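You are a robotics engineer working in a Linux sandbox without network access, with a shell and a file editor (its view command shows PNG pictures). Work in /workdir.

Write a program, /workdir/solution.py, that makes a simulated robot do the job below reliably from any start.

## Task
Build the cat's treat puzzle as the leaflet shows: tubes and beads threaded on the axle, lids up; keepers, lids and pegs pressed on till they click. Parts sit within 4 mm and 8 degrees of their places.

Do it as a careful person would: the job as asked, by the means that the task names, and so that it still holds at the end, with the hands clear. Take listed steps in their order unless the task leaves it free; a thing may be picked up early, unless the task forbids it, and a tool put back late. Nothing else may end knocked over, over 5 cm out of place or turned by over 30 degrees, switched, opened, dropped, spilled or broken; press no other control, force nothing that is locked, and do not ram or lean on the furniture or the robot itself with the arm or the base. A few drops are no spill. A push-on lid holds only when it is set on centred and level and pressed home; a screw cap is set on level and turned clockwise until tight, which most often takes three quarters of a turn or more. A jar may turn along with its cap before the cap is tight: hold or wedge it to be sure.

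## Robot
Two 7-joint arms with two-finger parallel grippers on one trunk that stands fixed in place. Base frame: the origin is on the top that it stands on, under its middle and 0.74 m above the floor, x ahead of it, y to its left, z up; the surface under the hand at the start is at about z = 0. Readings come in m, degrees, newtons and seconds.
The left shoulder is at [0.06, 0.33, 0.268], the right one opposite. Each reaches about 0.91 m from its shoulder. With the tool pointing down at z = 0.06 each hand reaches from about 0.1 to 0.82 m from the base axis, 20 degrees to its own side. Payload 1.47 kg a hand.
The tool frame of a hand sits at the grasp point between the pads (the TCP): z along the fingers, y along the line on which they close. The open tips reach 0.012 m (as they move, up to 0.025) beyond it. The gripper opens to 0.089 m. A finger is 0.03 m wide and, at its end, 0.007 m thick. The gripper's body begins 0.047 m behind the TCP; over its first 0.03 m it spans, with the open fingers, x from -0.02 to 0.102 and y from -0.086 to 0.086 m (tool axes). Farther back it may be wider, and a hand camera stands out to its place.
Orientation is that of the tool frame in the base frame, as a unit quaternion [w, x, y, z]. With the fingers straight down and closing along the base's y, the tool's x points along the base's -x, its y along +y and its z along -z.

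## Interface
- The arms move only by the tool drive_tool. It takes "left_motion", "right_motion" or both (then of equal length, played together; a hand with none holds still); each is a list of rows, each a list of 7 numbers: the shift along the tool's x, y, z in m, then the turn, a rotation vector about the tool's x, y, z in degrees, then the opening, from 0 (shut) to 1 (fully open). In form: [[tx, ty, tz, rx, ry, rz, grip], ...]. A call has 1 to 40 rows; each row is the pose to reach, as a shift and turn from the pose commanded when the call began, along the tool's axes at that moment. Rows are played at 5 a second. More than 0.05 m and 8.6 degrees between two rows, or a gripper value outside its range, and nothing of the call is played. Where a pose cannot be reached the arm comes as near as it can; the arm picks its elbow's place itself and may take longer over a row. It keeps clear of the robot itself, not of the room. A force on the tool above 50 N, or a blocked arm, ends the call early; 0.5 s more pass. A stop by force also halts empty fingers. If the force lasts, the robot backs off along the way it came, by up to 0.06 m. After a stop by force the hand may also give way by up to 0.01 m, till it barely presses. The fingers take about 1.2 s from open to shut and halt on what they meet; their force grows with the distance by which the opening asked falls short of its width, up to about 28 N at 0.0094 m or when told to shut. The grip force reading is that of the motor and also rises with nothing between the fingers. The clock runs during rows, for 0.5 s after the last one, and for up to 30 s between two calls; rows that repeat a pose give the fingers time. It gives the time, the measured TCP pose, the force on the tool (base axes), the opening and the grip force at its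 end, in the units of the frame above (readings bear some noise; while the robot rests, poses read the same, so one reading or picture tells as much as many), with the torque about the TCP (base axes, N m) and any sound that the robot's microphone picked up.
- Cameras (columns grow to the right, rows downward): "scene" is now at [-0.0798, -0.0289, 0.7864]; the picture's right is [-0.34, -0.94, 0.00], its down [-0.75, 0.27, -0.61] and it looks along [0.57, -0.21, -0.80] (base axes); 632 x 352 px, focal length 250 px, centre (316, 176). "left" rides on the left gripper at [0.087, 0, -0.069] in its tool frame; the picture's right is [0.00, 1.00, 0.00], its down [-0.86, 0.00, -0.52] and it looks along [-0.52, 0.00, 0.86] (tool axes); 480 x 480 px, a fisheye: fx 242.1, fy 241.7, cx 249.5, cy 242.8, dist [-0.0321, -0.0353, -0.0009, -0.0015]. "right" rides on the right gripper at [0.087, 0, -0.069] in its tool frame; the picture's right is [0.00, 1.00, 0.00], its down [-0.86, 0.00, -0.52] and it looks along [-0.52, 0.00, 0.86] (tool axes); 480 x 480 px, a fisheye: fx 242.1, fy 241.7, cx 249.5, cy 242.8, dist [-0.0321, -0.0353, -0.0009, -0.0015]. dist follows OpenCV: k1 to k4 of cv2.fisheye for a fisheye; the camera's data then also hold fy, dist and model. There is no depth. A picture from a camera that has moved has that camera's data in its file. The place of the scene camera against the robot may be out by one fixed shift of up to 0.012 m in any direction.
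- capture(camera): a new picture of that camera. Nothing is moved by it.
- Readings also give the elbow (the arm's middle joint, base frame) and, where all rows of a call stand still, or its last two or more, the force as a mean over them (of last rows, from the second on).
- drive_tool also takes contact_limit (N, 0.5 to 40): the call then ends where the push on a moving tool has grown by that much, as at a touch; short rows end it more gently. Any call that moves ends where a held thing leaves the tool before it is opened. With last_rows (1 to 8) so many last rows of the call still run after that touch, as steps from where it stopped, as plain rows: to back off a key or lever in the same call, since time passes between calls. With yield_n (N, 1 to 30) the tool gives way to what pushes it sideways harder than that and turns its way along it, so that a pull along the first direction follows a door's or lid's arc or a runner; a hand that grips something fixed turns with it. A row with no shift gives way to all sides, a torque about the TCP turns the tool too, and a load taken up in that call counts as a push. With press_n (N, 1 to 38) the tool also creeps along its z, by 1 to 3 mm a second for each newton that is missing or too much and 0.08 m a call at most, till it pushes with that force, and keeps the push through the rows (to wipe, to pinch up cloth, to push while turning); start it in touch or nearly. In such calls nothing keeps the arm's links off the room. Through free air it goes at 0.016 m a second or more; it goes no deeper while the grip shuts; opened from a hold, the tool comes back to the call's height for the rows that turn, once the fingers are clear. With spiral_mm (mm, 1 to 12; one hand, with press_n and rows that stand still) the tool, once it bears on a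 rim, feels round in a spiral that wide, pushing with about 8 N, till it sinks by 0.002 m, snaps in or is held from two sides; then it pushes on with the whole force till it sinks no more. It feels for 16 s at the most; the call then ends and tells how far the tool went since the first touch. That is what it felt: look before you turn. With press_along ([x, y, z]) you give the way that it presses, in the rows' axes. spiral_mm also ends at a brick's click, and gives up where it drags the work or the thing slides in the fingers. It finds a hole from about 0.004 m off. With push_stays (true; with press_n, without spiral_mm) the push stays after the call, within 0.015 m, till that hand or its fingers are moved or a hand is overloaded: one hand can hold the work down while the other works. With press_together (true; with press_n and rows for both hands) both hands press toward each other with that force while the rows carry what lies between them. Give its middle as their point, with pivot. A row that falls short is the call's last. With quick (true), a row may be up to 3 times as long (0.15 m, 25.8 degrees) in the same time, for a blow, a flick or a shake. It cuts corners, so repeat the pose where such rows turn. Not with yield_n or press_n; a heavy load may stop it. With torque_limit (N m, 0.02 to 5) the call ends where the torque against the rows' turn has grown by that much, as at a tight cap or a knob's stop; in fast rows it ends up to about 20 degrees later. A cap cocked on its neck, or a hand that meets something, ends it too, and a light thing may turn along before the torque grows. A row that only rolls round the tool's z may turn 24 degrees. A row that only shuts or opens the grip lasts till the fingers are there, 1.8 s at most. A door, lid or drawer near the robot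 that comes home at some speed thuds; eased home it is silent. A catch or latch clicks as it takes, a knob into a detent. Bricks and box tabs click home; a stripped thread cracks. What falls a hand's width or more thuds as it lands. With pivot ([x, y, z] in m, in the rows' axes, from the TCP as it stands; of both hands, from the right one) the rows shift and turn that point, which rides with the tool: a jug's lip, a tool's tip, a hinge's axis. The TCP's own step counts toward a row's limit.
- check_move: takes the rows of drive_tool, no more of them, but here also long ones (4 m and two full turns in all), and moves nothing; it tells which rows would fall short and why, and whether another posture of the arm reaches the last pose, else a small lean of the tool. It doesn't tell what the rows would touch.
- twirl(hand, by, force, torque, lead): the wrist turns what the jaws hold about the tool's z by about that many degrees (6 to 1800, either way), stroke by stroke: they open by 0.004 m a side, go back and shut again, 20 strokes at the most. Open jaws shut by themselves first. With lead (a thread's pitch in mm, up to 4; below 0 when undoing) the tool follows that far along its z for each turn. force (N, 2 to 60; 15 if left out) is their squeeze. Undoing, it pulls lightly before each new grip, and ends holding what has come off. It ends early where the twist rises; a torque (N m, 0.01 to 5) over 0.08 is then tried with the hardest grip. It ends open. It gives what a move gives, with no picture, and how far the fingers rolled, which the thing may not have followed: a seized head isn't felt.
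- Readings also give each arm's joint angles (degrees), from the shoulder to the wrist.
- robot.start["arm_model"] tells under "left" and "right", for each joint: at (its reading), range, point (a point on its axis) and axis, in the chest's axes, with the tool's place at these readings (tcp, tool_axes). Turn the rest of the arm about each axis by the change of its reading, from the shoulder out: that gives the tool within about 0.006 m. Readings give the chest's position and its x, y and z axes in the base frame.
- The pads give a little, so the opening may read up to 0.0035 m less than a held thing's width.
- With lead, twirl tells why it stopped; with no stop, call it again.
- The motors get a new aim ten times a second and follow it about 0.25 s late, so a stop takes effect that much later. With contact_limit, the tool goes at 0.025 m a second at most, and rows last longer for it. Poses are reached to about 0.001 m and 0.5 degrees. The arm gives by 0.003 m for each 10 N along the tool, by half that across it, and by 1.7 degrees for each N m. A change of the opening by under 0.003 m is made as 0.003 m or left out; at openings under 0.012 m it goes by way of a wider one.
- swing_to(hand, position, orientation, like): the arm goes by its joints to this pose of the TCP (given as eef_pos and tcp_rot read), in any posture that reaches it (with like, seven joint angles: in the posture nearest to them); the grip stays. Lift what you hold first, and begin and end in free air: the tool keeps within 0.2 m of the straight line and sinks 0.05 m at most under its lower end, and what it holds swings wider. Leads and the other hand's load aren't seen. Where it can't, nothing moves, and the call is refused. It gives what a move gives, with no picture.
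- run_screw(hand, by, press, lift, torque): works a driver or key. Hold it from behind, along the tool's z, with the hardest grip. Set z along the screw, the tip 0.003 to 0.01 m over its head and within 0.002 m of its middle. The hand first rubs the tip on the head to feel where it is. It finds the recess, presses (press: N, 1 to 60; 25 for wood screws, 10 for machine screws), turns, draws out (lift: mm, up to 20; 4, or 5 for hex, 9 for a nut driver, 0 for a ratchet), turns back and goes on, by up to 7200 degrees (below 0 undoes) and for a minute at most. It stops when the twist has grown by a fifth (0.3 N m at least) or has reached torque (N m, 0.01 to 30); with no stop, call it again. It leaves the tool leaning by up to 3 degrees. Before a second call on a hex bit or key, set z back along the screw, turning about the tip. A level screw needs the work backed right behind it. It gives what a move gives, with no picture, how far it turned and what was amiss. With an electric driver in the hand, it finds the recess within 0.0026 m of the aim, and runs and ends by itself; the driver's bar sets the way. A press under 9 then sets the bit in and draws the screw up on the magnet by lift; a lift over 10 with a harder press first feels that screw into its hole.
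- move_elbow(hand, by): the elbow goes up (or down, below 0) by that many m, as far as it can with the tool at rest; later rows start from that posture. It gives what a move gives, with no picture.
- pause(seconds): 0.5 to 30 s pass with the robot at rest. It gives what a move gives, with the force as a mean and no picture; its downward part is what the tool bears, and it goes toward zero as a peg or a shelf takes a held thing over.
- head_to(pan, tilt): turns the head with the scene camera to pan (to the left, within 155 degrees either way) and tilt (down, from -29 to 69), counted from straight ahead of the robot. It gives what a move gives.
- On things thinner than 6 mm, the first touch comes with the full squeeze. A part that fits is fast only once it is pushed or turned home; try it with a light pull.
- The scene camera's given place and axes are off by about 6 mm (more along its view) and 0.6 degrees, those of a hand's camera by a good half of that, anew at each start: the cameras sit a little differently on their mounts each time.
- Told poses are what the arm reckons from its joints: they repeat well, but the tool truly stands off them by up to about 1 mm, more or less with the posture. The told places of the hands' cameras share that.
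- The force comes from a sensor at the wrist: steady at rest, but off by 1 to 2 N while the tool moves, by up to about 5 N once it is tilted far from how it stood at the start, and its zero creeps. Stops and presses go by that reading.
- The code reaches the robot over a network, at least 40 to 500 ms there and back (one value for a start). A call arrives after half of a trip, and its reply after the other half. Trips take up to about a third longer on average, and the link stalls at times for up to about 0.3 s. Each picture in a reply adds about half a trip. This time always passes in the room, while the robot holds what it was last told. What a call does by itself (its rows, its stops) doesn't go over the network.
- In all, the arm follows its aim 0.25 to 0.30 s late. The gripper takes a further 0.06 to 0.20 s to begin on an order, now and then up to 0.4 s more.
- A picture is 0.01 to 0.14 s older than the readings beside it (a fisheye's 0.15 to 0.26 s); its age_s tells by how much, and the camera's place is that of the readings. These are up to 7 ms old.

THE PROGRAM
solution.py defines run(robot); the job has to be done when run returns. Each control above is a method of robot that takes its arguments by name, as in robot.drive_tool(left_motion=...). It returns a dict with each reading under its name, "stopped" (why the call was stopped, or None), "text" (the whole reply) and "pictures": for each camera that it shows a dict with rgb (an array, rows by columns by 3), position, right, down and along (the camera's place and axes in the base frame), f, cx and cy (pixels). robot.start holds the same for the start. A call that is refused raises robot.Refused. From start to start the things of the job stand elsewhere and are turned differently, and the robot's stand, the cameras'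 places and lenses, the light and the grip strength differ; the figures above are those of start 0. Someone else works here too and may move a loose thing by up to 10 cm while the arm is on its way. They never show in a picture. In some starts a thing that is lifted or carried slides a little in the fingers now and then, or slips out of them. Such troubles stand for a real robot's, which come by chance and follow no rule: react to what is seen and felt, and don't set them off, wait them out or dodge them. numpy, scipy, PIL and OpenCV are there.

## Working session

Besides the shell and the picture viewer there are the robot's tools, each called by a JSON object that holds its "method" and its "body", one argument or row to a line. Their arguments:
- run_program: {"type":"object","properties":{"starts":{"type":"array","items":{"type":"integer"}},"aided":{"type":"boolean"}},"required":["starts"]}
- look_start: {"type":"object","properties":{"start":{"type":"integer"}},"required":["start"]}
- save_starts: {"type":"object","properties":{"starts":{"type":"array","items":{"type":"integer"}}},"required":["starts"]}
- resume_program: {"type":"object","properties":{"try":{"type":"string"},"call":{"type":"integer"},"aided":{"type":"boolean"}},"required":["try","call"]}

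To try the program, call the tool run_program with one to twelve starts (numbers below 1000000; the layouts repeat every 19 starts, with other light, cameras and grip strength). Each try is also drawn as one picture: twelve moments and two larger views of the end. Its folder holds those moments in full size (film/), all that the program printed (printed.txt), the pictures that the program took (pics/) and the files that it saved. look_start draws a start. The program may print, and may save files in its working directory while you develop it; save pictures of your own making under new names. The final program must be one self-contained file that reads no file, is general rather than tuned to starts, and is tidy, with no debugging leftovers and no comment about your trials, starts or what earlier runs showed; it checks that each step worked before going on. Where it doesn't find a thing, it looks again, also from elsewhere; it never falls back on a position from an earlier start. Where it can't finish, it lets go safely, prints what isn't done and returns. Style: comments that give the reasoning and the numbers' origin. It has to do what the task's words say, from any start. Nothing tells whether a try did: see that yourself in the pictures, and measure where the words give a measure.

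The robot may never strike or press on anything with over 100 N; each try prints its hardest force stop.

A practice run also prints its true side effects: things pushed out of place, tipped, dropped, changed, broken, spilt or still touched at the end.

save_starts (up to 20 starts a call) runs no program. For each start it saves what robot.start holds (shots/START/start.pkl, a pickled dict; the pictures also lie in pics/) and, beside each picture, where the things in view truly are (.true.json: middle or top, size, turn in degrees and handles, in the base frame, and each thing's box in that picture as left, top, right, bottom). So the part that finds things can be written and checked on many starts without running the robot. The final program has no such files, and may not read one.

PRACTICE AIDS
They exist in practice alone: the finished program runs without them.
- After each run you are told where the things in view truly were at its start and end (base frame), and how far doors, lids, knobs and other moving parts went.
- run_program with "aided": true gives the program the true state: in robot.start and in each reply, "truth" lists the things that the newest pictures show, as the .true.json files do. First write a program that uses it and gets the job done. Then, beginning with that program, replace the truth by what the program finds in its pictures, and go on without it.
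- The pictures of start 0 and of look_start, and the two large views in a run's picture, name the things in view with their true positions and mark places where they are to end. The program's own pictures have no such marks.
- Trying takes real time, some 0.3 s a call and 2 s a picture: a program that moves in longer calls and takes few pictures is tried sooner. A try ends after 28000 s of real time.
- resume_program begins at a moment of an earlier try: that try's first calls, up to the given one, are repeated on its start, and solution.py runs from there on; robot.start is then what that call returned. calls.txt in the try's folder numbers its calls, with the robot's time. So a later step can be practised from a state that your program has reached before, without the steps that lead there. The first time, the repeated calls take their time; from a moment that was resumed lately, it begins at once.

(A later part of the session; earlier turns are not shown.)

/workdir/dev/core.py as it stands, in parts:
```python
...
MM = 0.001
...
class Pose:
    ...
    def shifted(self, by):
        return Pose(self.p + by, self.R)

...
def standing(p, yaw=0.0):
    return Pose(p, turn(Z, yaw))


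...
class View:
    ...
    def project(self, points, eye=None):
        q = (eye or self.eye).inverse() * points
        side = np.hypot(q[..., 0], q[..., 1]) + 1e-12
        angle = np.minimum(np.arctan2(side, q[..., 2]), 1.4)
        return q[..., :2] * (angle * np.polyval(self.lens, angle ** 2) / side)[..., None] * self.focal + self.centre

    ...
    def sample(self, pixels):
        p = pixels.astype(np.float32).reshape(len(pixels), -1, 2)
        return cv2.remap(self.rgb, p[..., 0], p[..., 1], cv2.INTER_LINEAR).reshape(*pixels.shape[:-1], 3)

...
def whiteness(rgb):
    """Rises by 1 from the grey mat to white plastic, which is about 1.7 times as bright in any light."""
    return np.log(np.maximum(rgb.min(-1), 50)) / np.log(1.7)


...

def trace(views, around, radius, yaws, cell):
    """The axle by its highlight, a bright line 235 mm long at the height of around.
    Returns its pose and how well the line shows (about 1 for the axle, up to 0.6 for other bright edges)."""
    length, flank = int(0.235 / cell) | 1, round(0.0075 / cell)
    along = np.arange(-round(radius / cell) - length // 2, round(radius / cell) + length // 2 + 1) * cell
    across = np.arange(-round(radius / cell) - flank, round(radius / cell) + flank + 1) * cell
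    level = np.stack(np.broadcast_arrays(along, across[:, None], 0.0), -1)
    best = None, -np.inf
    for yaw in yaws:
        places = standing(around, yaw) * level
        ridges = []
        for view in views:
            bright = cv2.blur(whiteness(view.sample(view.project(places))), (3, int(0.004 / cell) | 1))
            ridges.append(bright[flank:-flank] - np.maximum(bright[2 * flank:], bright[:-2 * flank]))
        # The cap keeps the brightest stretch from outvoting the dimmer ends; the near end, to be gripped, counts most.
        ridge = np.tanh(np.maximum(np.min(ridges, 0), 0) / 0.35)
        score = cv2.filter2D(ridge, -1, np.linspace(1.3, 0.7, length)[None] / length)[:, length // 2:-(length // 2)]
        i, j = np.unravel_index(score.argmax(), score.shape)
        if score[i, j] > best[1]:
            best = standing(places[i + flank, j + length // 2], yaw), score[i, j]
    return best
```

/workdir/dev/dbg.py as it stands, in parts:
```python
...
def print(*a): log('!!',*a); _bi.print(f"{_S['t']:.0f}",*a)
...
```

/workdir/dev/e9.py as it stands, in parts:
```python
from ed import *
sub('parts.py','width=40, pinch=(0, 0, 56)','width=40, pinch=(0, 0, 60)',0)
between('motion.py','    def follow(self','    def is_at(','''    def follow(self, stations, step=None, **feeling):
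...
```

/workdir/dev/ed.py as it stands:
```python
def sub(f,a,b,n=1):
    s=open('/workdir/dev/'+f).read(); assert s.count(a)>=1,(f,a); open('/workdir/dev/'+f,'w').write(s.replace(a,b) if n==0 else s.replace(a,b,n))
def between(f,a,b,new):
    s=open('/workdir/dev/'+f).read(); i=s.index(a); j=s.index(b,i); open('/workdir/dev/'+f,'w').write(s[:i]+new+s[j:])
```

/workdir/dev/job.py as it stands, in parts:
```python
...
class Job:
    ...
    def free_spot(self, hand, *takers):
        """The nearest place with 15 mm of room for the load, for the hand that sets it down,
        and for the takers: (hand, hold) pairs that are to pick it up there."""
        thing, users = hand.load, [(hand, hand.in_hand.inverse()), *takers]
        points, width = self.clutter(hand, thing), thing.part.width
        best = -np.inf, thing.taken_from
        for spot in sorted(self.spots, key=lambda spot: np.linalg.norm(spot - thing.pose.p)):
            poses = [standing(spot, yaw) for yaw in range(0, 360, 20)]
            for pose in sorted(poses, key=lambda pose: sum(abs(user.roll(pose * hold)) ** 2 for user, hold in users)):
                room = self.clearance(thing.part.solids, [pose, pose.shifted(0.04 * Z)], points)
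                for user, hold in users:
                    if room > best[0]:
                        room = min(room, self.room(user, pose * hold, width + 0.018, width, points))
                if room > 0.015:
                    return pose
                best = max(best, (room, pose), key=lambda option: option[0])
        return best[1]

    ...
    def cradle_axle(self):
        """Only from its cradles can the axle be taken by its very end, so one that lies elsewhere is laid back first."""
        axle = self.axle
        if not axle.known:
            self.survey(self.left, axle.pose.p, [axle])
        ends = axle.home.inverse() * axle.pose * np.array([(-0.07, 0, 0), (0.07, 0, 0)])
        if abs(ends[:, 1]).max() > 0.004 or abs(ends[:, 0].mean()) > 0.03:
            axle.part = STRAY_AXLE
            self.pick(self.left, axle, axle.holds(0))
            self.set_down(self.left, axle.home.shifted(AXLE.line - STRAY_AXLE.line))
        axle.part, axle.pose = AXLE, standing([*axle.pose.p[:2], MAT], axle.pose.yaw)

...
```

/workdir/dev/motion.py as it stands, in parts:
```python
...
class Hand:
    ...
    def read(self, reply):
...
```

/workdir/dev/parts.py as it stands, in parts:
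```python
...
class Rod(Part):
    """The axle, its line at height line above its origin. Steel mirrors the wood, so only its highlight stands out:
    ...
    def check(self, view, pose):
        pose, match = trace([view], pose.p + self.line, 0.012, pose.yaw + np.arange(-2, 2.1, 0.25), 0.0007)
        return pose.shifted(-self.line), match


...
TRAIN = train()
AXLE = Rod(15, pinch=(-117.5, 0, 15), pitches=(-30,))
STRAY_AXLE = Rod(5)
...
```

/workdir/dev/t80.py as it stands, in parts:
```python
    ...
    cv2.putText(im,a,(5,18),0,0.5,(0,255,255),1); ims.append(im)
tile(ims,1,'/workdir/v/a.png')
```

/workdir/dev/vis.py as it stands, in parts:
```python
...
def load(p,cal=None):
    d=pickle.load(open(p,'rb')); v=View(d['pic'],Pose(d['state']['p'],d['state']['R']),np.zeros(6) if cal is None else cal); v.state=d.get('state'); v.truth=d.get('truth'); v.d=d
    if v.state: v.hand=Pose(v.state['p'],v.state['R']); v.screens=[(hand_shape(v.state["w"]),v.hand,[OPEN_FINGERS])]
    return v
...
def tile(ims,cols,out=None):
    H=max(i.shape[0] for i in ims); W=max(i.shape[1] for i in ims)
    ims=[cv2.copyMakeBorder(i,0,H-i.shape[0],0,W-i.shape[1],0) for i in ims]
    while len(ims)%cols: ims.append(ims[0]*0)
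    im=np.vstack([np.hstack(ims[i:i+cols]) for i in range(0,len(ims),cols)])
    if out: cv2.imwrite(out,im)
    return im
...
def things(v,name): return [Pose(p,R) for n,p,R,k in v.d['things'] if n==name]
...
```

```bash
cd /workdir/dev; cat > e1.py <<'E'
from ed import *
between('core.py','def trace(views','    return best','''def trace(views, around, radius, yaws, cell):
    """The axle by its highlight, a bright line 235 mm long at the height of around.
    Returns its pose and how well the line shows (about 1 for the axle, up to 0.6 for other bright edges)."""
    length, flank = int(0.235 / cell) | 1, round(0.0075 / cell)
    # The near end is to be gripped, so that the line stops there counts as well.
    weights = np.r_[-np.ones(flank), np.ones(length), np.zeros(flank)] / length
    reach, half = round(radius / cell), len(weights) // 2
    along, across = (np.arange(-reach - more, reach + more + 1) * cell for more in (half, flank))
    level = np.stack(np.broadcast_arrays(along, across[:, None], 0.0), -1)
    best = None, -np.inf
    for yaw in yaws:
        places = standing(around, yaw) * level
        ridges = []
        for view in views:
            bright = cv2.blur(whiteness(view.sample(view.project(places))), (3, int(0.004 / cell) | 1))
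            ridges.append(bright[flank:-flank] - np.maximum(bright[2 * flank:], bright[:-2 * flank]))
        # The cap keeps the brightest stretch from outvoting the dimmer ends. What one view alone shows counts a quarter.
        ridges = np.tanh(np.maximum(ridges, 0) / 0.35)
        score = cv2.filter2D(0.75 * ridges.min(0) + 0.25 * ridges.max(0), -1, weights[None])[:, half:-half]
        i, j = np.unravel_index(score.argmax(), score.shape)
        if score[i, j] > best[1]:
            best = standing(places[i + flank, j + half], yaw), score[i, j]
''')
sub('parts.py','pose.p + self.line, 0.012,','pose.p + self.line, 0.03,',1)
sub('parts.py','AXLE = Rod(15, pinch=(-117.5, 0, 15)','AXLE = Rod(15, pinch=(-114, 0, 15)',1)
sub('job.py','if abs(ends[:, 1]).max() > 0.004 or abs(ends[:, 0].mean()) > 0.03:','if abs(ends[:, 1]).max() > 0.004:',1)
E
cat ed.py; python e1.py; tail -28 core.py; ./lg 036_start38 100 175 'pic|load|STOP|!!|grip|touch|truth' 45 170
```

```text
def sub(f,a,b,n=1):
    s=open('/workdir/dev/'+f).read(); assert s.count(a)>=1,(f,a); open('/workdir/dev/'+f,'w').write(s.replace(a,b) if n==0 else s.replace(a,b,n))
def between(f,a,b,new):
    s=open('/workdir/dev/'+f).read(); i=s.index(a); j=s.index(b,i); open('/workdir/dev/'+f,'w').write(s[:i]+new+s[j:])
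    peaks = (best == cv2.dilate(best, np.ones((9, 9)))) & (best > 0.1) & (np.linalg.norm(places - middle, axis=-1) < radius)
    order = np.argsort(-best[peaks])[:count]
    return [shapes[k].shifted(p) for k, p in zip(choice[peaks][order], places[peaks][order])]


def trace(views, around, radius, yaws, cell):
    """The axle by its highlight, a bright line 235 mm long at the height of around.
    Returns its pose and how well the line shows (about 1 for the axle, up to 0.6 for other bright edges)."""
    length, flank = int(0.235 / cell) | 1, round(0.0075 / cell)
    # The near end is to be gripped, so that the line stops there counts as well.
    weights = np.r_[-np.ones(flank), np.ones(length), np.zeros(flank)] / length
    reach, half = round(radius / cell), len(weights) // 2
    along, across = (np.arange(-reach - more, reach + more + 1) * cell for more in (half, flank))
    level = np.stack(np.broadcast_arrays(along, across[:, None], 0.0), -1)
    best = None, -np.inf
    for yaw in yaws:
        places = standing(around, yaw) * level
        ridges = []
        for view in views:
            bright = cv2.blur(whiteness(view.sample(view.project(places))), (3, int(0.004 / cell) | 1))
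            ridges.append(bright[flank:-flank] - np.maximum(bright[2 * flank:], bright[:-2 * flank]))
        # The cap keeps the brightest stretch from outvoting the dimmer ends. What one view alone shows counts a quarter.
        ridges = np.tanh(np.maximum(ridges, 0) / 0.35)
        score = cv2.filter2D(0.75 * ridges.min(0) + 0.25 * ridges.max(0), -1, weights[None])[:, half:-half]
        i, j = np.unravel_index(score.argmax(), score.shape)
        if score[i, j] > best[1]:
            best = standing(places[i + flank, j + half], yaw), score[i, j]
    return best
c102 pic 26 r carry_over<lower<fit_upright
c102 truth upright [0.459, -0.131, 0.135] yaw -72.0 tilt 0
c102 load upright slid [0. 0. 0.] refit [1.6 0.7 1.1] m 0.99 vs truth [0.6 0.3 -0.3 0.1]
c102 fit check_base base d [-0.2 0.2 0. ] [0. 0. 0.1] m 1.00 vs truth [0.4 0.4 -0.5 0.4]
c104 STOP row 21 (right hand): touch mu None drive<touch<lower<fit_upright
c104 touch lower<fit_upright short 5.6 [459.4 -130.8 115.3] F [0.5 -1.3 0.9]
c105 grip 0.030 w 0.03 F [0.4 0. 0.1] J [42 5 -15 131 2 44 7]
c108 pic 27 r confirm<fit_upright
c108 truth upright [0.459, -0.131, 0.079] yaw -72.0 tilt 0
c108 fit check_base base d [-0.2 0.3 0. ] [0. 0. 0.] m 1.00 vs truth [0.2 0.6 -0.5 0.4]
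c108 fit check upright d [1. -0.1 0. ] [0. 0. 0.] m 0.93 vs truth [0.3 0.3 -0. 0.5]
c113 pic 28 r pocket_side<fit_upright
c113 fit check upright d [0.3 0.2 0. ] [0. 0. 1.1] m 0.98 vs truth [0.6 0.7 0. -0.3]
c113 pick right upright w 16 room 59.6 heading 4 lean 0 tips z 83.0 snags 0 [0. 0. 100.]
c116 pic 29 r pick<take_by<fit_upright
c116 fit check upright d [1. -0.1 0. ] [0. 0. 0.3] m 0.99 vs truth [1.6 0.6 0. 0. ]
c118 touch close_on<pick<take_by< short -0.5 [455.8 -642.1 107.5] F [0.3 -0.1 0.3]
c119 grip 0.000 w 0.0159 F [0.2 -0.4 0.2] J [5 22 -46 118 20 49 -56]
c120 STOP row 6 (right hand): touch muc None drive<follow<carry<travel<carry_over<lower<fit_upright
c122 pic 30 r carry<travel<carry_over<lower<fit_upright
c122 truth upright [0.508, -0.587, 0.075] yaw 94.0 tilt 1
c122 truth spacer bead [0.698, -0.587, 0.018] yaw 94.0 tilt 0
c122 truth spacer bead [0.694, -0.527, 0.018] yaw 94.0 tilt 0
c122 truth paw cup [0.688, -0.437, 0.025] yaw 94.0 tilt 0
c122 truth axle keeper [0.503, -0.519, 0.016] yaw 94.0 tilt 0
c122 truth axle keeper [0.583, -0.514, 0.016] yaw 94.0 tilt 0
c122 truth maze peg [0.489, -0.465, 0.03] yaw 94.0 tilt 0
c122 load upright slid [0. 0. 0.] refit [-0.9 -0.3 0.3] m 0.81 vs truth [2.8 0.6 27. -0.3]
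c125 pic 31 r carry_over<lower<fit_upright
c125 truth upright [0.529, -0.35, 0.109] yaw 109.0 tilt 1
c125 load upright slid [0. 0. 0.] refit [0.4 -0.1 -0.6] m 0.84 vs truth [1.6 1. 27.4 -0.5]
c125 fit check_base base d [-0.2 0.6 0. ] [0. 0. -0.4] m 0.97 vs truth [-0. 1.2 -0.5 0.1]
c127 STOP row 10 (right hand): touch mu None drive<touch<lower<fit_upright
c127 touch lower<fit_upright short 33.9 [531.8 -349.1 142.3] F [3.3 0.5 -0.5]
c129 pic 32 r lower<fit_upright
c129 truth upright [0.53, -0.35, 0.079] yaw 108.0 tilt 1
c129 load upright slid [0. 0. 0.] refit [-0.9 -0.5 -0.3] m 0.81 vs truth [1.5 0.9 27.9 0.1]
c132 STOP row 10 (right hand): touch mu None drive<touch<lower<fit_upright
c132 touch lower<fit_upright short 33.4 [533. -349.2 141.8] F [0.2 0.3 0.8]
c134 pic 33 r lower<fit_upright
c134 load upright slid [0. 0. 0.] refit [-0.7 -0.3 0.5] m 0.81 vs truth [3.4 0.8 27.4 0.1]
c137 STOP row 10 (right hand): touch mu None drive<touch<lower<fit_upright
c137 touch lower<fit_upright short 33.5 [531.5 -348.4 141.9] F [-0.2 -1.5 1.1]
c139 pic 34 r lower<fit_upright
c139 load upright slid [0. 0. 0.] refit [-0.2 -0.2 -0.2] m 0.82 vs truth [2. 0.8 27.6 -0.1]
... 30 more
```

```bash
cd /workdir/dev; python - <<'E'
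import pickle,numpy as np
rows=pickle.load(open('loads.pkl','rb'))
for r in rows:
    if abs(r[3])>3 or r[4]>3: print(r[0],r[1],r[2],round(r[3],1),r[4],np.round(r[5],2).tolist())
import collections; print(collections.Counter(r[2] for r in rows))
E
```

```text
022_start11 76 peg 47.5 0 [0.64, 0.69, 0.67, 0.6, 0.27, 0.19, 0.22, 0.24, 0.22, 0.23, 0.21, 0.17, 0.21, 0.19, 0.21, 0.16, 0.17, 0.11, 0.11, 0.1, 0.07, 0.07]
022_start11 82 peg 40.1 1 [0.73, 0.7, 0.69, 0.7, 0.24, 0.18, 0.23, 0.23, 0.22, 0.19, 0.19, 0.12, 0.12, 0.07, 0.07, 0.02, 0.03, 0.02, 0.04, 0.07, 0.09, 0.08]
022_start20 76 peg 46.5 0 [0.86, 0.83, 0.85, 0.56, 0.29, 0.23, 0.22, 0.21, 0.17, 0.14, 0.11, 0.11, 0.07, 0.07, 0.06, 0.07, 0.07, 0.11, 0.07, 0.07, 0.08, 0.05]
022_start20 82 peg 40.1 1 [0.83, 0.8, 0.82, 0.34, 0.33, 0.23, 0.19, 0.19, 0.13, 0.14, 0.15, 0.14, 0.14, 0.14, 0.1, 0.08, 0.07, 0.05, 0.06, 0.06, 0.06, 0.07]
022_start21 74 peg 46.9 0 [0.77, 0.76, 0.77, 0.76, 0.27, 0.19, 0.16, 0.15, 0.16, 0.1, 0.1, 0.1, 0.09, 0.04, 0.04, 0.07, 0.06, 0.05, 0.06, 0.06, 0.06, 0.03]
022_start21 78 peg 40.3 1 [0.73, 0.75, 0.79, 0.72, 0.3, 0.24, 0.23, 0.23, 0.23, 0.15, 0.11, 0.1, 0.09, 0.06, 0.05, 0.04, 0.04, 0.03, 0.06, 0.04, 0.04, 0.04]
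022_start21 80 peg 39.7 0 [0.74, 0.73, 0.72, 0.7, 0.29, 0.19, 0.2, 0.2, 0.16, 0.13, 0.11, 0.09, 0.09, 0.08, 0.07, 0.08, 0.07, 0.06, 0.07, 0.04, 0.03, 0.04]
022_start25 22 upright 4.0 1 [0.85, 0.88, 0.78, 0.7, 0.69, 0.68, 0.67, 0.67, 0.67, 0.69, 0.65, 0.68, 0.64, 0.65, 0.59, 0.58, 0.59, 0.56, 0.55, 0.53, 0.52, 0.51, 0.51, 0.49, 0.48, 0.48, 0.47]
022_start25 23 upright 4.2 0 [0.82, 0.82, 0.72, 0.64, 0.6, 0.59, 0.58, 0.57, 0.57, 0.55, 0.56, 0.57, 0.54, 0.54, 0.5, 0.48, 0.46, 0.45, 0.43, 0.43, 0.41, 0.4, 0.39, 0.39, 0.37, 0.37, 0.36]
022_start25 24 upright 3.9 1 [0.92, 0.94, 0.83, 0.74, 0.74, 0.71, 0.71, 0.7, 0.72, 0.73, 0.69, 0.7, 0.67, 0.67, 0.62, 0.61, 0.6, 0.59, 0.57, 0.56, 0.55, 0.53, 0.53, 0.51, 0.51, 0.5, 0.49]
022_start25 25 upright 4.0 1 [0.88, 0.87, 0.78, 0.73, 0.69, 0.67, 0.67, 0.66, 0.66, 0.64, 0.67, 0.68, 0.65, 0.66, 0.61, 0.59, 0.6, 0.58, 0.57, 0.55, 0.54, 0.53, 0.52, 0.52, 0.5, 0.5, 0.48]
022_start25 26 upright 4.2 1 [0.76, 0.76, 0.67, 0.59, 0.57, 0.54, 0.54, 0.55, 0.56, 0.57, 0.54, 0.55, 0.52, 0.52, 0.48, 0.48, 0.46, 0.45, 0.43, 0.43, 0.41, 0.41, 0.4, 0.39, 0.38, 0.37, 0.36]
022_start25 27 upright 4.0 1 [0.81, 0.8, 0.7, 0.61, 0.6, 0.57, 0.58, 0.57, 0.57, 0.55, 0.56, 0.57, 0.54, 0.55, 0.5, 0.49, 0.48, 0.45, 0.44, 0.43, 0.42, 0.41, 0.4, 0.4, 0.38, 0.37, 0.37]
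022_start25 28 upright 3.7 0 [0.93, 0.94, 0.84, 0.76, 0.75, 0.71, 0.72, 0.71, 0.71, 0.72, 0.69, 0.7, 0.67, 0.67, 0.63, 0.61, 0.59, 0.58, 0.56, 0.56, 0.55, 0.53, 0.52, 0.52, 0.51, 0.5, 0.49]
022_start25 29 upright 3.4 1 [0.93, 0.94, 0.84, 0.75, 0.74, 0.72, 0.71, 0.71, 0.69, 0.67, 0.69, 0.69, 0.67, 0.68, 0.62, 0.61, 0.6, 0.58, 0.57, 0.56, 0.54, 0.53, 0.53, 0.52, 0.5, 0.49, 0.49]
023_start16 82 peg 47.2 0 [0.77, 0.78, 0.76, 0.74, 0.31, 0.23, 0.2, 0.19, 0.16, 0.16, 0.13, 0.1, 0.09, 0.08, 0.07, 0.05, 0.05, 0.08, 0.06, 0.05, 0.05, 0.05]
023_start16 88 peg 40.2 0 [0.86, 0.86, 0.84, 0.84, 0.31, 0.29, 0.23, 0.19, 0.16, 0.11, 0.06, 0.07, 0.06, 0.1, 0.11, 0.1, 0.07, 0.07, 0.05, 0.07, 0.06, 0.05]
023_start19 56 threaded axle 0.4 16 [0.14, 0.13, 0.14, 0.05, 0.04, 0.04, 0.05, 0.05, 0.04, 0.04, 0.05, 0.04, 0.04, 0.05, 0.07, 0.05, 0.04, 0.05, 0.04, 0.06, 0.06, 0.07, 0.05, 0.05, 0.06, 0.05, 0.04, 0.05, 0.03]
023_start19 58 threaded axle 0.2 16 [0.15, 0.14, 0.15, 0.07, 0.06, 0.07, 0.07, 0.07, 0.06, 0.05, 0.04, 0.05, 0.05, 0.05, 0.05, 0.05, 0.05, 0.05, 0.05, 0.05, 0.05, 0.06, 0.05, 0.04, 0.04, 0.03, 0.04, 0.04]
023_start19 59 threaded axle 0.1 14 [0.15, 0.15, 0.15, 0.06, 0.05, 0.05, 0.04, 0.05, 0.04, 0.04, 0.04, 0.04, 0.04, 0.04, 0.04, 0.05, 0.04, 0.04, 0.04, 0.04, 0.05, 0.06, 0.04, 0.05, 0.04, 0.04, 0.04, 0.04, 0.03]
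023_start19 60 threaded axle 0.2 13 [0.15, 0.15, 0.16, 0.05, 0.04, 0.04, 0.04, 0.04, 0.05, 0.04, 0.04, 0.04, 0.04, 0.05, 0.05, 0.04, 0.05, 0.05, 0.05, 0.05, 0.04, 0.03, 0.03, 0.03, 0.04, 0.04, 0.04, 0.03, 0.05]
023_start19 61 threaded axle 0.7 12 [0.15, 0.16, 0.18, 0.06, 0.07, 0.07, 0.07, 0.06, 0.05, 0.05, 0.05, 0.05, 0.06, 0.05, 0.05, 0.05, 0.06, 0.07, 0.06, 0.04, 0.06, 0.04, 0.05, 0.05, 0.04, 0.04, 0.04, 0.05]
023_start19 62 threaded axle 0.9 10 [0.17, 0.16, 0.16, 0.08, 0.07, 0.07, 0.07, 0.07, 0.07, 0.06, 0.05, 0.07, 0.06, 0.05, 0.04, 0.05, 0.06, 0.07, 0.04, 0.04, 0.05, 0.05, 0.06, 0.06, 0.06, 0.06, 0.04, 0.04]
024_start19 22 upright 37.6 3 [0.24, 0.21, 0.22, 0.24, 0.25, 0.26, 0.26, 0.28, 0.3, 0.29, 0.24, 0.24, 0.26, 0.28, 0.29, 0.31, 0.32, 0.29, 0.29, 0.34, 0.36, 0.32, 0.24, 0.24, 0.25, 0.25, 0.25]
024_start19 23 upright 37.7 7 [0.1, 0.08, 0.1, 0.09, 0.1, 0.11, 0.15, 0.16, 0.18, 0.14, 0.15, 0.12, 0.12, 0.12, 0.14, 0.14, 0.13, 0.13, 0.28, 0.27, 0.28, 0.24, 0.23, 0.2, 0.2, 0.19, 0.19]
024_start19 24 upright 38.6 13 [0.17, 0.16, 0.13, 0.14, 0.24, 0.23, 0.19, 0.18, 0.16, 0.13, 0.14, 0.13, 0.12, 0.13, 0.13, 0.08, 0.08, 0.12, 0.15, 0.21, 0.22, 0.21, 0.19, 0.19, 0.21, 0.2, 0.19]
024_start22 75 peg 46.8 0 [0.7, 0.69, 0.65, 0.6, 0.25, 0.22, 0.22, 0.18, 0.18, 0.16, 0.15, 0.1, 0.08, 0.09, 0.08, 0.07, 0.08, 0.07, 0.08, 0.06, 0.03, 0.03]
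024_start22 81 peg 38.5 1 [0.87, 0.84, 0.82, 0.77, 0.31, 0.16, 0.13, 0.13, 0.1, 0.13, 0.12, 0.1, 0.1, 0.07, 0.08, 0.07, 0.04, 0.04, 0.04, 0.05, 0.06, 0.05]
024_start24 83 peg 46.3 0 [0.74, 0.71, 0.71, 0.68, 0.28, 0.27, 0.27, 0.22, 0.23, 0.18, 0.12, 0.08, 0.09, 0.08, 0.07, 0.07, 0.09, 0.08, 0.06, 0.07, 0.04, 0.03]
024_start24 87 peg 40.4 0 [0.74, 0.73, 0.69, 0.69, 0.22, 0.27, 0.25, 0.22, 0.2, 0.18, 0.15, 0.09, 0.07, 0.07, 0.06, 0.08, 0.07, 0.09, 0.07, 0.07, 0.05, 0.04]
024_start25 89 peg 46.4 0 [0.81, 0.81, 0.77, 0.47, 0.24, 0.18, 0.2, 0.17, 0.16, 0.15, 0.12, 0.13, 0.1, 0.12, 0.08, 0.06, 0.06, 0.06, 0.05, 0.06, 0.07, 0.06]
024_start25 93 peg 39.3 0 [0.77, 0.75, 0.75, 0.45, 0.24, 0.27, 0.21, 0.19, 0.19, 0.15, 0.12, 0.11, 0.11, 0.11, 0.1, 0.09, 0.11, 0.11, 0.09, 0.08, 0.07, 0.04]
024_start25 95 peg 39.1 0 [0.77, 0.78, 0.78, 0.43, 0.24, 0.18, 0.2, 0.22, 0.17, 0.07, 0.05, 0.06, 0.06, 0.09, 0.08, 0.06, 0.05, 0.06, 0.07, 0.07, 0.07, 0.05]
025_start19 20 upright 3.9 0 [0.92, 0.97, 0.97, 0.83, 0.76, 0.76, 0.72, 0.71, 0.69, 0.72, 0.69, 0.7, 0.66, 0.67, 0.62, 0.61, 0.6, 0.6, 0.57, 0.55, 0.55, 0.54, 0.54, 0.52, 0.5, 0.48, 0.48]
025_start19 75 peg 47.8 0 [0.76, 0.76, 0.75, 0.61, 0.25, 0.18, 0.15, 0.1, 0.1, 0.11, 0.1, 0.04, 0.08, 0.09, 0.07, 0.05, 0.07, 0.06, 0.08, 0.07, 0.04, 0.04]
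025_start26 89 peg 47.1 0 [0.78, 0.76, 0.78, 0.67, 0.25, 0.35, 0.32, 0.25, 0.26, 0.2, 0.19, 0.16, 0.18, 0.17, 0.14, 0.13, 0.11, 0.08, 0.07, 0.08, 0.07, 0.05]
027_start27 75 peg 47.6 0 [0.72, 0.75, 0.7, 0.58, 0.33, 0.28, 0.28, 0.23, 0.2, 0.17, 0.15, 0.15, 0.12, 0.11, 0.09, 0.08, 0.07, 0.11, 0.08, 0.06, 0.06, 0.05]
027_start27 81 peg 41.0 0 [0.82, 0.82, 0.79, 0.65, 0.33, 0.13, 0.13, 0.09, 0.1, 0.07, 0.06, 0.06, 0.07, 0.07, 0.08, 0.05, 0.11, 0.1, 0.09, 0.09, 0.08, 0.07]
027_start29 78 peg 46.7 0 [0.77, 0.76, 0.73, 0.65, 0.39, 0.18, 0.19, 0.16, 0.14, 0.09, 0.1, 0.1, 0.08, 0.04, 0.04, 0.05, 0.06, 0.06, 0.08, 0.08, 0.05, 0.05]
027_start29 84 peg 40.2 0 [0.79, 0.81, 0.78, 0.43, 0.23, 0.19, 0.18, 0.17, 0.13, 0.12, 0.12, 0.1, 0.09, 0.07, 0.04, 0.06, 0.08, 0.07, 0.08, 0.06, 0.04]
027_start30 77 peg 47.6 0 [0.71, 0.71, 0.67, 0.43, 0.29, 0.23, 0.16, 0.2, 0.22, 0.24, 0.25, 0.25, 0.17, 0.16, 0.18, 0.13, 0.14, 0.14, 0.09, 0.08, 0.06, 0.06]
027_start30 83 peg 40.3 1 [0.8, 0.79, 0.77, 0.37, 0.33, 0.2, 0.19, 0.22, 0.22, 0.21, 0.19, 0.17, 0.17, 0.17, 0.13, 0.12, 0.11, 0.13, 0.1, 0.06, 0.09, 0.09]
027_start31 99 peg 46.5 0 [0.78, 0.76, 0.74, 0.74, 0.6, 0.17, 0.13, 0.13, 0.1, 0.11, 0.12, 0.13, 0.1, 0.08, 0.09, 0.06, 0.06, 0.07, 0.07, 0.06, 0.07, 0.07]
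027_start31 105 peg 40.1 0 [0.71, 0.71, 0.69, 0.68, 0.27, 0.16, 0.13, 0.12, 0.09, 0.08, 0.1, 0.08, 0.06, 0.07, 0.05, 0.06, 0.06, 0.06, 0.07, 0.06, 0.05, 0.04]
027_start32 81 peg 46.8 0 [0.67, 0.65, 0.66, 0.65, 0.25, 0.3, 0.26, 0.22, 0.18, 0.17, 0.15, 0.14, 0.13, 0.12, 0.1, 0.08, 0.1, 0.08, 0.08, 0.07, 0.05, 0.06]
027_start32 85 peg 40.0 0 [0.87, 0.89, 0.9, 0.88, 0.49, 0.23, 0.23, 0.19, 0.16, 0.1, 0.1, 0.1, 0.11, 0.12, 0.11, 0.11, 0.09, 0.11, 0.09, 0.09, 0.1, 0.06]
028_start28 310 orange tube -0.5 11 [0.78, 0.77, 0.61, 0.6, 0.58, 0.54, 0.47, 0.48, 0.49, 0.45, 0.18, 0.19, 0.17, 0.17, 0.16, 0.15, 0.14, 0.12, 0.12, 0.08, 0.09, 0.09, 0.08, 0.07, 0.05, 0.07, 0.07]
028_start28 311 orange tube 0.3 4 [0.72, 0.72, 0.59, 0.55, 0.53, 0.54, 0.52, 0.52, 0.51, 0.52, 0.52, 0.48, 0.45, 0.41, 0.41, 0.4, 0.37, 0.37, 0.34, 0.31, 0.28, 0.36, 0.26, 0.26, 0.25]
036_start33 83 peg 40.7 1 [0.82, 0.79, 0.78, 0.72, 0.23, 0.14, 0.07, 0.09, 0.09, 0.09, 0.08, 0.09, 0.12, 0.09, 0.08, 0.08, 0.08, 0.08, 0.06, 0.06, 0.06, 0.03]
036_start34 80 peg 46.3 0 [0.92, 0.89, 0.88, 0.72, 0.35, 0.25, 0.22, 0.21, 0.17, 0.12, 0.11, 0.1, 0.11, 0.1, 0.07, 0.09, 0.12, 0.12, 0.13, 0.08, 0.08]
036_start34 86 peg 40.6 0 [0.89, 0.86, 0.87, 0.73, 0.34, 0.25, 0.2, 0.16, 0.1, 0.1, 0.1, 0.11, 0.08, 0.11, 0.1, 0.08, 0.09, 0.08, 0.07, 0.08, 0.06, 0.07]
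036_start35 93 peg 47.6 0 [0.71, 0.72, 0.73, 0.72, 0.18, 0.2, 0.17, 0.17, 0.18, 0.17, 0.15, 0.16, 0.15, 0.08, 0.08, 0.11, 0.1, 0.08, 0.08, 0.1, 0.04, 0.06]
036_start35 97 peg 39.0 0 [0.77, 0.77, 0.77, 0.73, 0.26, 0.17, 0.17, 0.16, 0.13, 0.15, 0.13, 0.11, 0.12, 0.1, 0.07, 0.06, 0.05, 0.08, 0.09, 0.09, 0.08, 0.04]
036_start36 89 peg 47.4 0 [0.81, 0.81, 0.79, 0.56, 0.32, 0.23, 0.23, 0.14, 0.15, 0.16, 0.11, 0.11, 0.1, 0.1, 0.09, 0.08, 0.05, 0.07, 0.07, 0.05, 0.06, 0.06]
036_start36 95 peg 41.4 0 [0.7, 0.69, 0.68, 0.25, 0.24, 0.22, 0.19, 0.15, 0.14, 0.06, 0.1, 0.06, 0.07, 0.08, 0.05, 0.07, 0.04, 0.05, 0.05, 0.06, 0.07, 0.08]
036_start38 30 upright 27.0 1 [0.79, 0.81, 0.78, 0.63, 0.64, 0.64, 0.66, 0.68, 0.73, 0.8, 0.8, 0.75, 0.74, 0.75, 0.74, 0.73, 0.74, 0.73, 0.72, 0.72, 0.73, 0.7, 0.69, 0.63, 0.63, 0.66, 0.6]
036_start38 31 upright 27.4 1 [0.8, 0.82, 0.8, 0.62, 0.63, 0.67, 0.69, 0.71, 0.75, 0.77, 0.8, 0.79, 0.79, 0.8, 0.79, 0.8, 0.8, 0.78, 0.76, 0.76, 0.73, 0.69, 0.67, 0.64, 0.69, 0.7, 0.65]
036_start38 32 upright 27.9 1 [0.79, 0.81, 0.78, 0.74, 0.63, 0.65, 0.65, 0.67, 0.72, 0.75, 0.77, 0.73, 0.74, 0.73, 0.75, 0.73, 0.74, 0.7, 0.68, 0.64, 0.61, 0.59, 0.58, 0.55, 0.57, 0.58, 0.56]
036_start38 33 upright 27.4 0 [0.8, 0.81, 0.78, 0.78, 0.63, 0.64, 0.65, 0.66, 0.7, 0.73, 0.73, 0.72, 0.73, 0.75, 0.76, 0.76, 0.73, 0.69, 0.65, 0.62, 0.59, 0.58, 0.57, 0.54, 0.58, 0.57, 0.54, 0.51]
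036_start38 34 upright 27.6 1 [0.8, 0.81, 0.83, 0.7, 0.62, 0.65, 0.66, 0.69, 0.75, 0.76, 0.74, 0.75, 0.74, 0.74, 0.75, 0.75, 0.71, 0.69, 0.65, 0.63, 0.59, 0.58, 0.56, 0.54, 0.57, 0.57, 0.54]
036_start38 35 upright 27.2 1 [0.8, 0.82, 0.78, 0.69, 0.62, 0.64, 0.65, 0.68, 0.74, 0.78, 0.8, 0.79, 0.8, 0.78, 0.76, 0.78, 0.77, 0.75, 0.72, 0.71, 0.69, 0.65, 0.64, 0.58, 0.64, 0.65, 0.61]
036_start38 36 upright 27.6 1 [0.8, 0.81, 0.78, 0.62, 0.62, 0.64, 0.65, 0.68, 0.72, 0.75, 0.74, 0.74, 0.72, 0.72, 0.71, 0.71, 0.71, 0.7, 0.67, 0.66, 0.63, 0.59, 0.58, 0.55, 0.57, 0.59, 0.55]
036_start38 37 upright 27.6 1 [0.69, 0.71, 0.64, 0.59, 0.61, 0.55, 0.57, 0.6, 0.61, 0.63, 0.61, 0.62, 0.66, 0.64, 0.65, 0.64, 0.61, 0.6, 0.6, 0.57, 0.54, 0.55, 0.53, 0.52, 0.54, 0.55, 0.51]
036_start38 38 upright 26.7 1 [0.55, 0.52, 0.56, 0.55, 0.53, 0.46, 0.45, 0.45, 0.44, 0.46, 0.48, 0.51, 0.5, 0.5, 0.49, 0.48, 0.45, 0.45, 0.46, 0.45, 0.43, 0.45, 0.45, 0.5, 0.49, 0.48, 0.43]
036_start38 39 upright 27.3 1 [0.64, 0.58, 0.56, 0.54, 0.54, 0.55, 0.5, 0.55, 0.5, 0.51, 0.53, 0.56, 0.57, 0.57, 0.57, 0.52, 0.51, 0.48, 0.46, 0.47, 0.46, 0.47, 0.48, 0.48, 0.51, 0.51, 0.53]
036_start38 139 peg 38.8 1 [0.84, 0.85, 0.81, 0.77, 0.28, 0.18, 0.17, 0.06, 0.16, 0.15, 0.14, 0.13, 0.1, 0.09, 0.05, 0.05, 0.04, 0.04, 0.06, 0.05, 0.05, 0.04]
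Counter({'upright': 77, 'peg': 74, 'threaded axle': 47, 'orange tube': 29, 'purple tube': 27, 'green tube': 25, 'cup': 18})
```

```bash
cd /workdir/dev; cat > t79.py <<'E'
exec(open('vis.py').read())
import sys
ims=[]
for a in sys.argv[1:]:
    run,n,drop=a.split(':'); D=pickle.load(open(f'/workdir/runs/{run}/v{int(n):03d}.pkl','rb')); v=load(f'/workdir/runs/{run}/v{int(n):03d}.pkl',D['mount'].copy())
    P=min(things(v,'upright'),key=lambda q:np.linalg.norm(q.p-v.hand.p)).shifted(-float(drop)*MM*Z)
    im=cv2.resize(v.rgb[150:390,130:370].astype(np.uint8)[:,:,::-1],None,fx=2,fy=2,interpolation=cv2.INTER_CUBIC).copy()
    for c in v.project(P*np.array([(0.02,-0.008,0.128),(0.02,0.008,0.128)])): cv2.circle(im,tuple(((c-(130,150))*2+0.5).round().astype(int)),3,(0,0,255),-1)
    cv2.putText(im,a,(5,18),0,0.5,(0,255,255),2); ims.append(im)
tile(ims,3,'/workdir/v/a.png')
E
python t79.py 036_start38:26:0 025_start19:20:4 036_start38:30:27 036_start38:31:27 036_start38:33:27.4 024_start19:22:37.6
```

```text
(no output)
```

View /workdir/v/a.png

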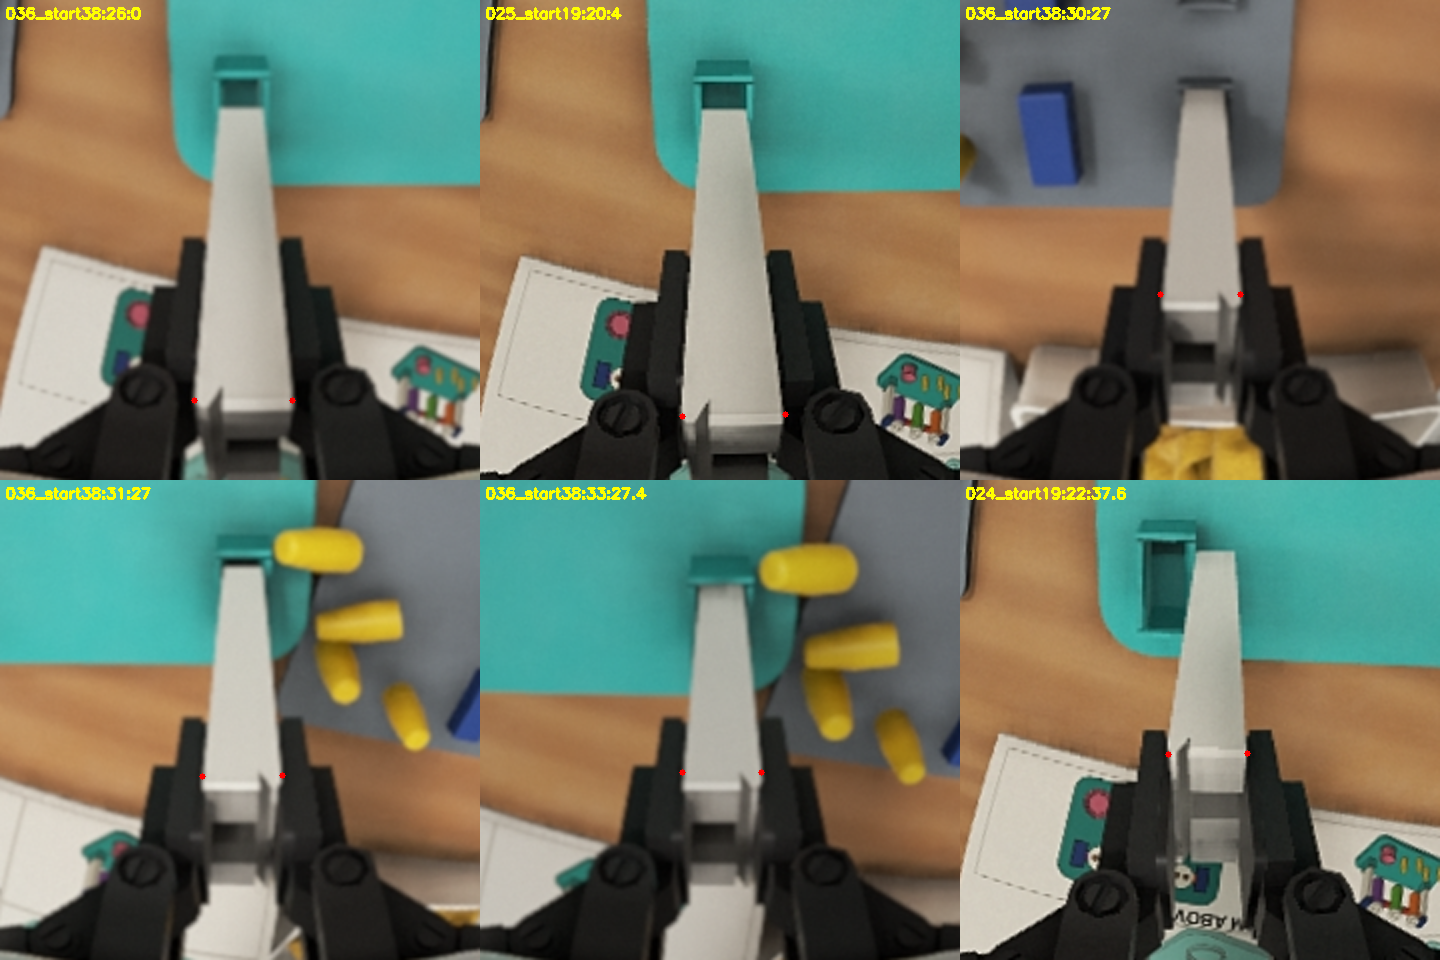

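```bash
cd /workdir/dev; cat > t82.py <<'E'
exec(open('vis.py').read())
rows=[r for r in pickle.load(open('loads.pkl','rb')) if r[2]=='upright']
out=[]
for run,n,_,td,tilt,fits in rows:
    p=f'/workdir/runs/{run}/v{n:03d}.pkl'; D=pickle.load(open(p,'rb')); v=load(p,D['mount'].copy())
    P=min(things(v,'upright'),key=lambda q:np.linalg.norm(q.p-v.hand.p))
    z=np.arange(134,70,-1.0)
    L=np.array([[(20,y,h) for h in z] for y in (-6.8,6.8)])*MM
    w=whiteness(v.sample(v.project(P*L)))
    ref=np.median(whiteness(v.sample(v.project(P*(np.array([[(20,0,h) for h in range(50,70)]])*MM)))))
    w=w-ref
    # lowest dark stretch on either side
    dark=(w<-1.0)
    s=[ (np.flatnonzero(d).max()+1 if d.any() else 0)-6 for d in dark]
    out.append((td,tilt,s,run,n,ref))
for o in sorted(out,key=lambda o:o[0]):
    if abs(o[0])>2.5: print(round(o[0],1),o[1],o[2],o[3],o[4])
import collections; print(collections.Counter((min(o[2]),max(o[2])) for o in out if abs(o[0])<=2.5)); print(np.round([min(o[5] for o in out),max(o[5] for o in out)],2))
E
python t82.py | sed 's/np.int64//g'
```

```text
3.4 1 [(2), (1)] 022_start25 29
3.7 0 [(2), (1)] 022_start25 28
3.9 1 [(2), (1)] 022_start25 24
3.9 0 [(2), (0)] 025_start19 20
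4.0 1 [(2), (1)] 022_start25 27
4.0 1 [(2), (1)] 022_start25 25
4.0 1 [(2), (1)] 022_start25 22
4.2 0 [(2), (1)] 022_start25 23
4.2 1 [(2), (1)] 022_start25 26
26.7 1 [(19), (23)] 036_start38 38
27.0 1 [(24), (23)] 036_start38 30
27.2 1 [(21), (23)] 036_start38 35
27.3 1 [(19), (23)] 036_start38 39
27.4 1 [(21), (23)] 036_start38 31
27.4 0 [(21), (22)] 036_start38 33
27.6 1 [(21), (22)] 036_start38 34
27.6 1 [(23), (22)] 036_start38 36
27.6 1 [(20), (23)] 036_start38 37
27.9 1 [(21), (22)] 036_start38 32
37.6 3 [(31), (30)] 024_start19 22
37.7 7 [(33), (31)] 024_start19 23
38.6 13 [(40), (41)] 024_start19 24
Counter({((-2), (-1)): 19, ((-1), (0)): 10, ((-1), (-1)): 10, ((-3), (-2)): 5, ((-3), (-1)): 3, ((-4), (-2)): 2, ((-2), (-2)): 2, ((0), (0)): 1, ((-3), (-3)): 1, ((-2), (0)): 1, ((-3), (0)): 1})
[ 9.27 10.4 ]
```

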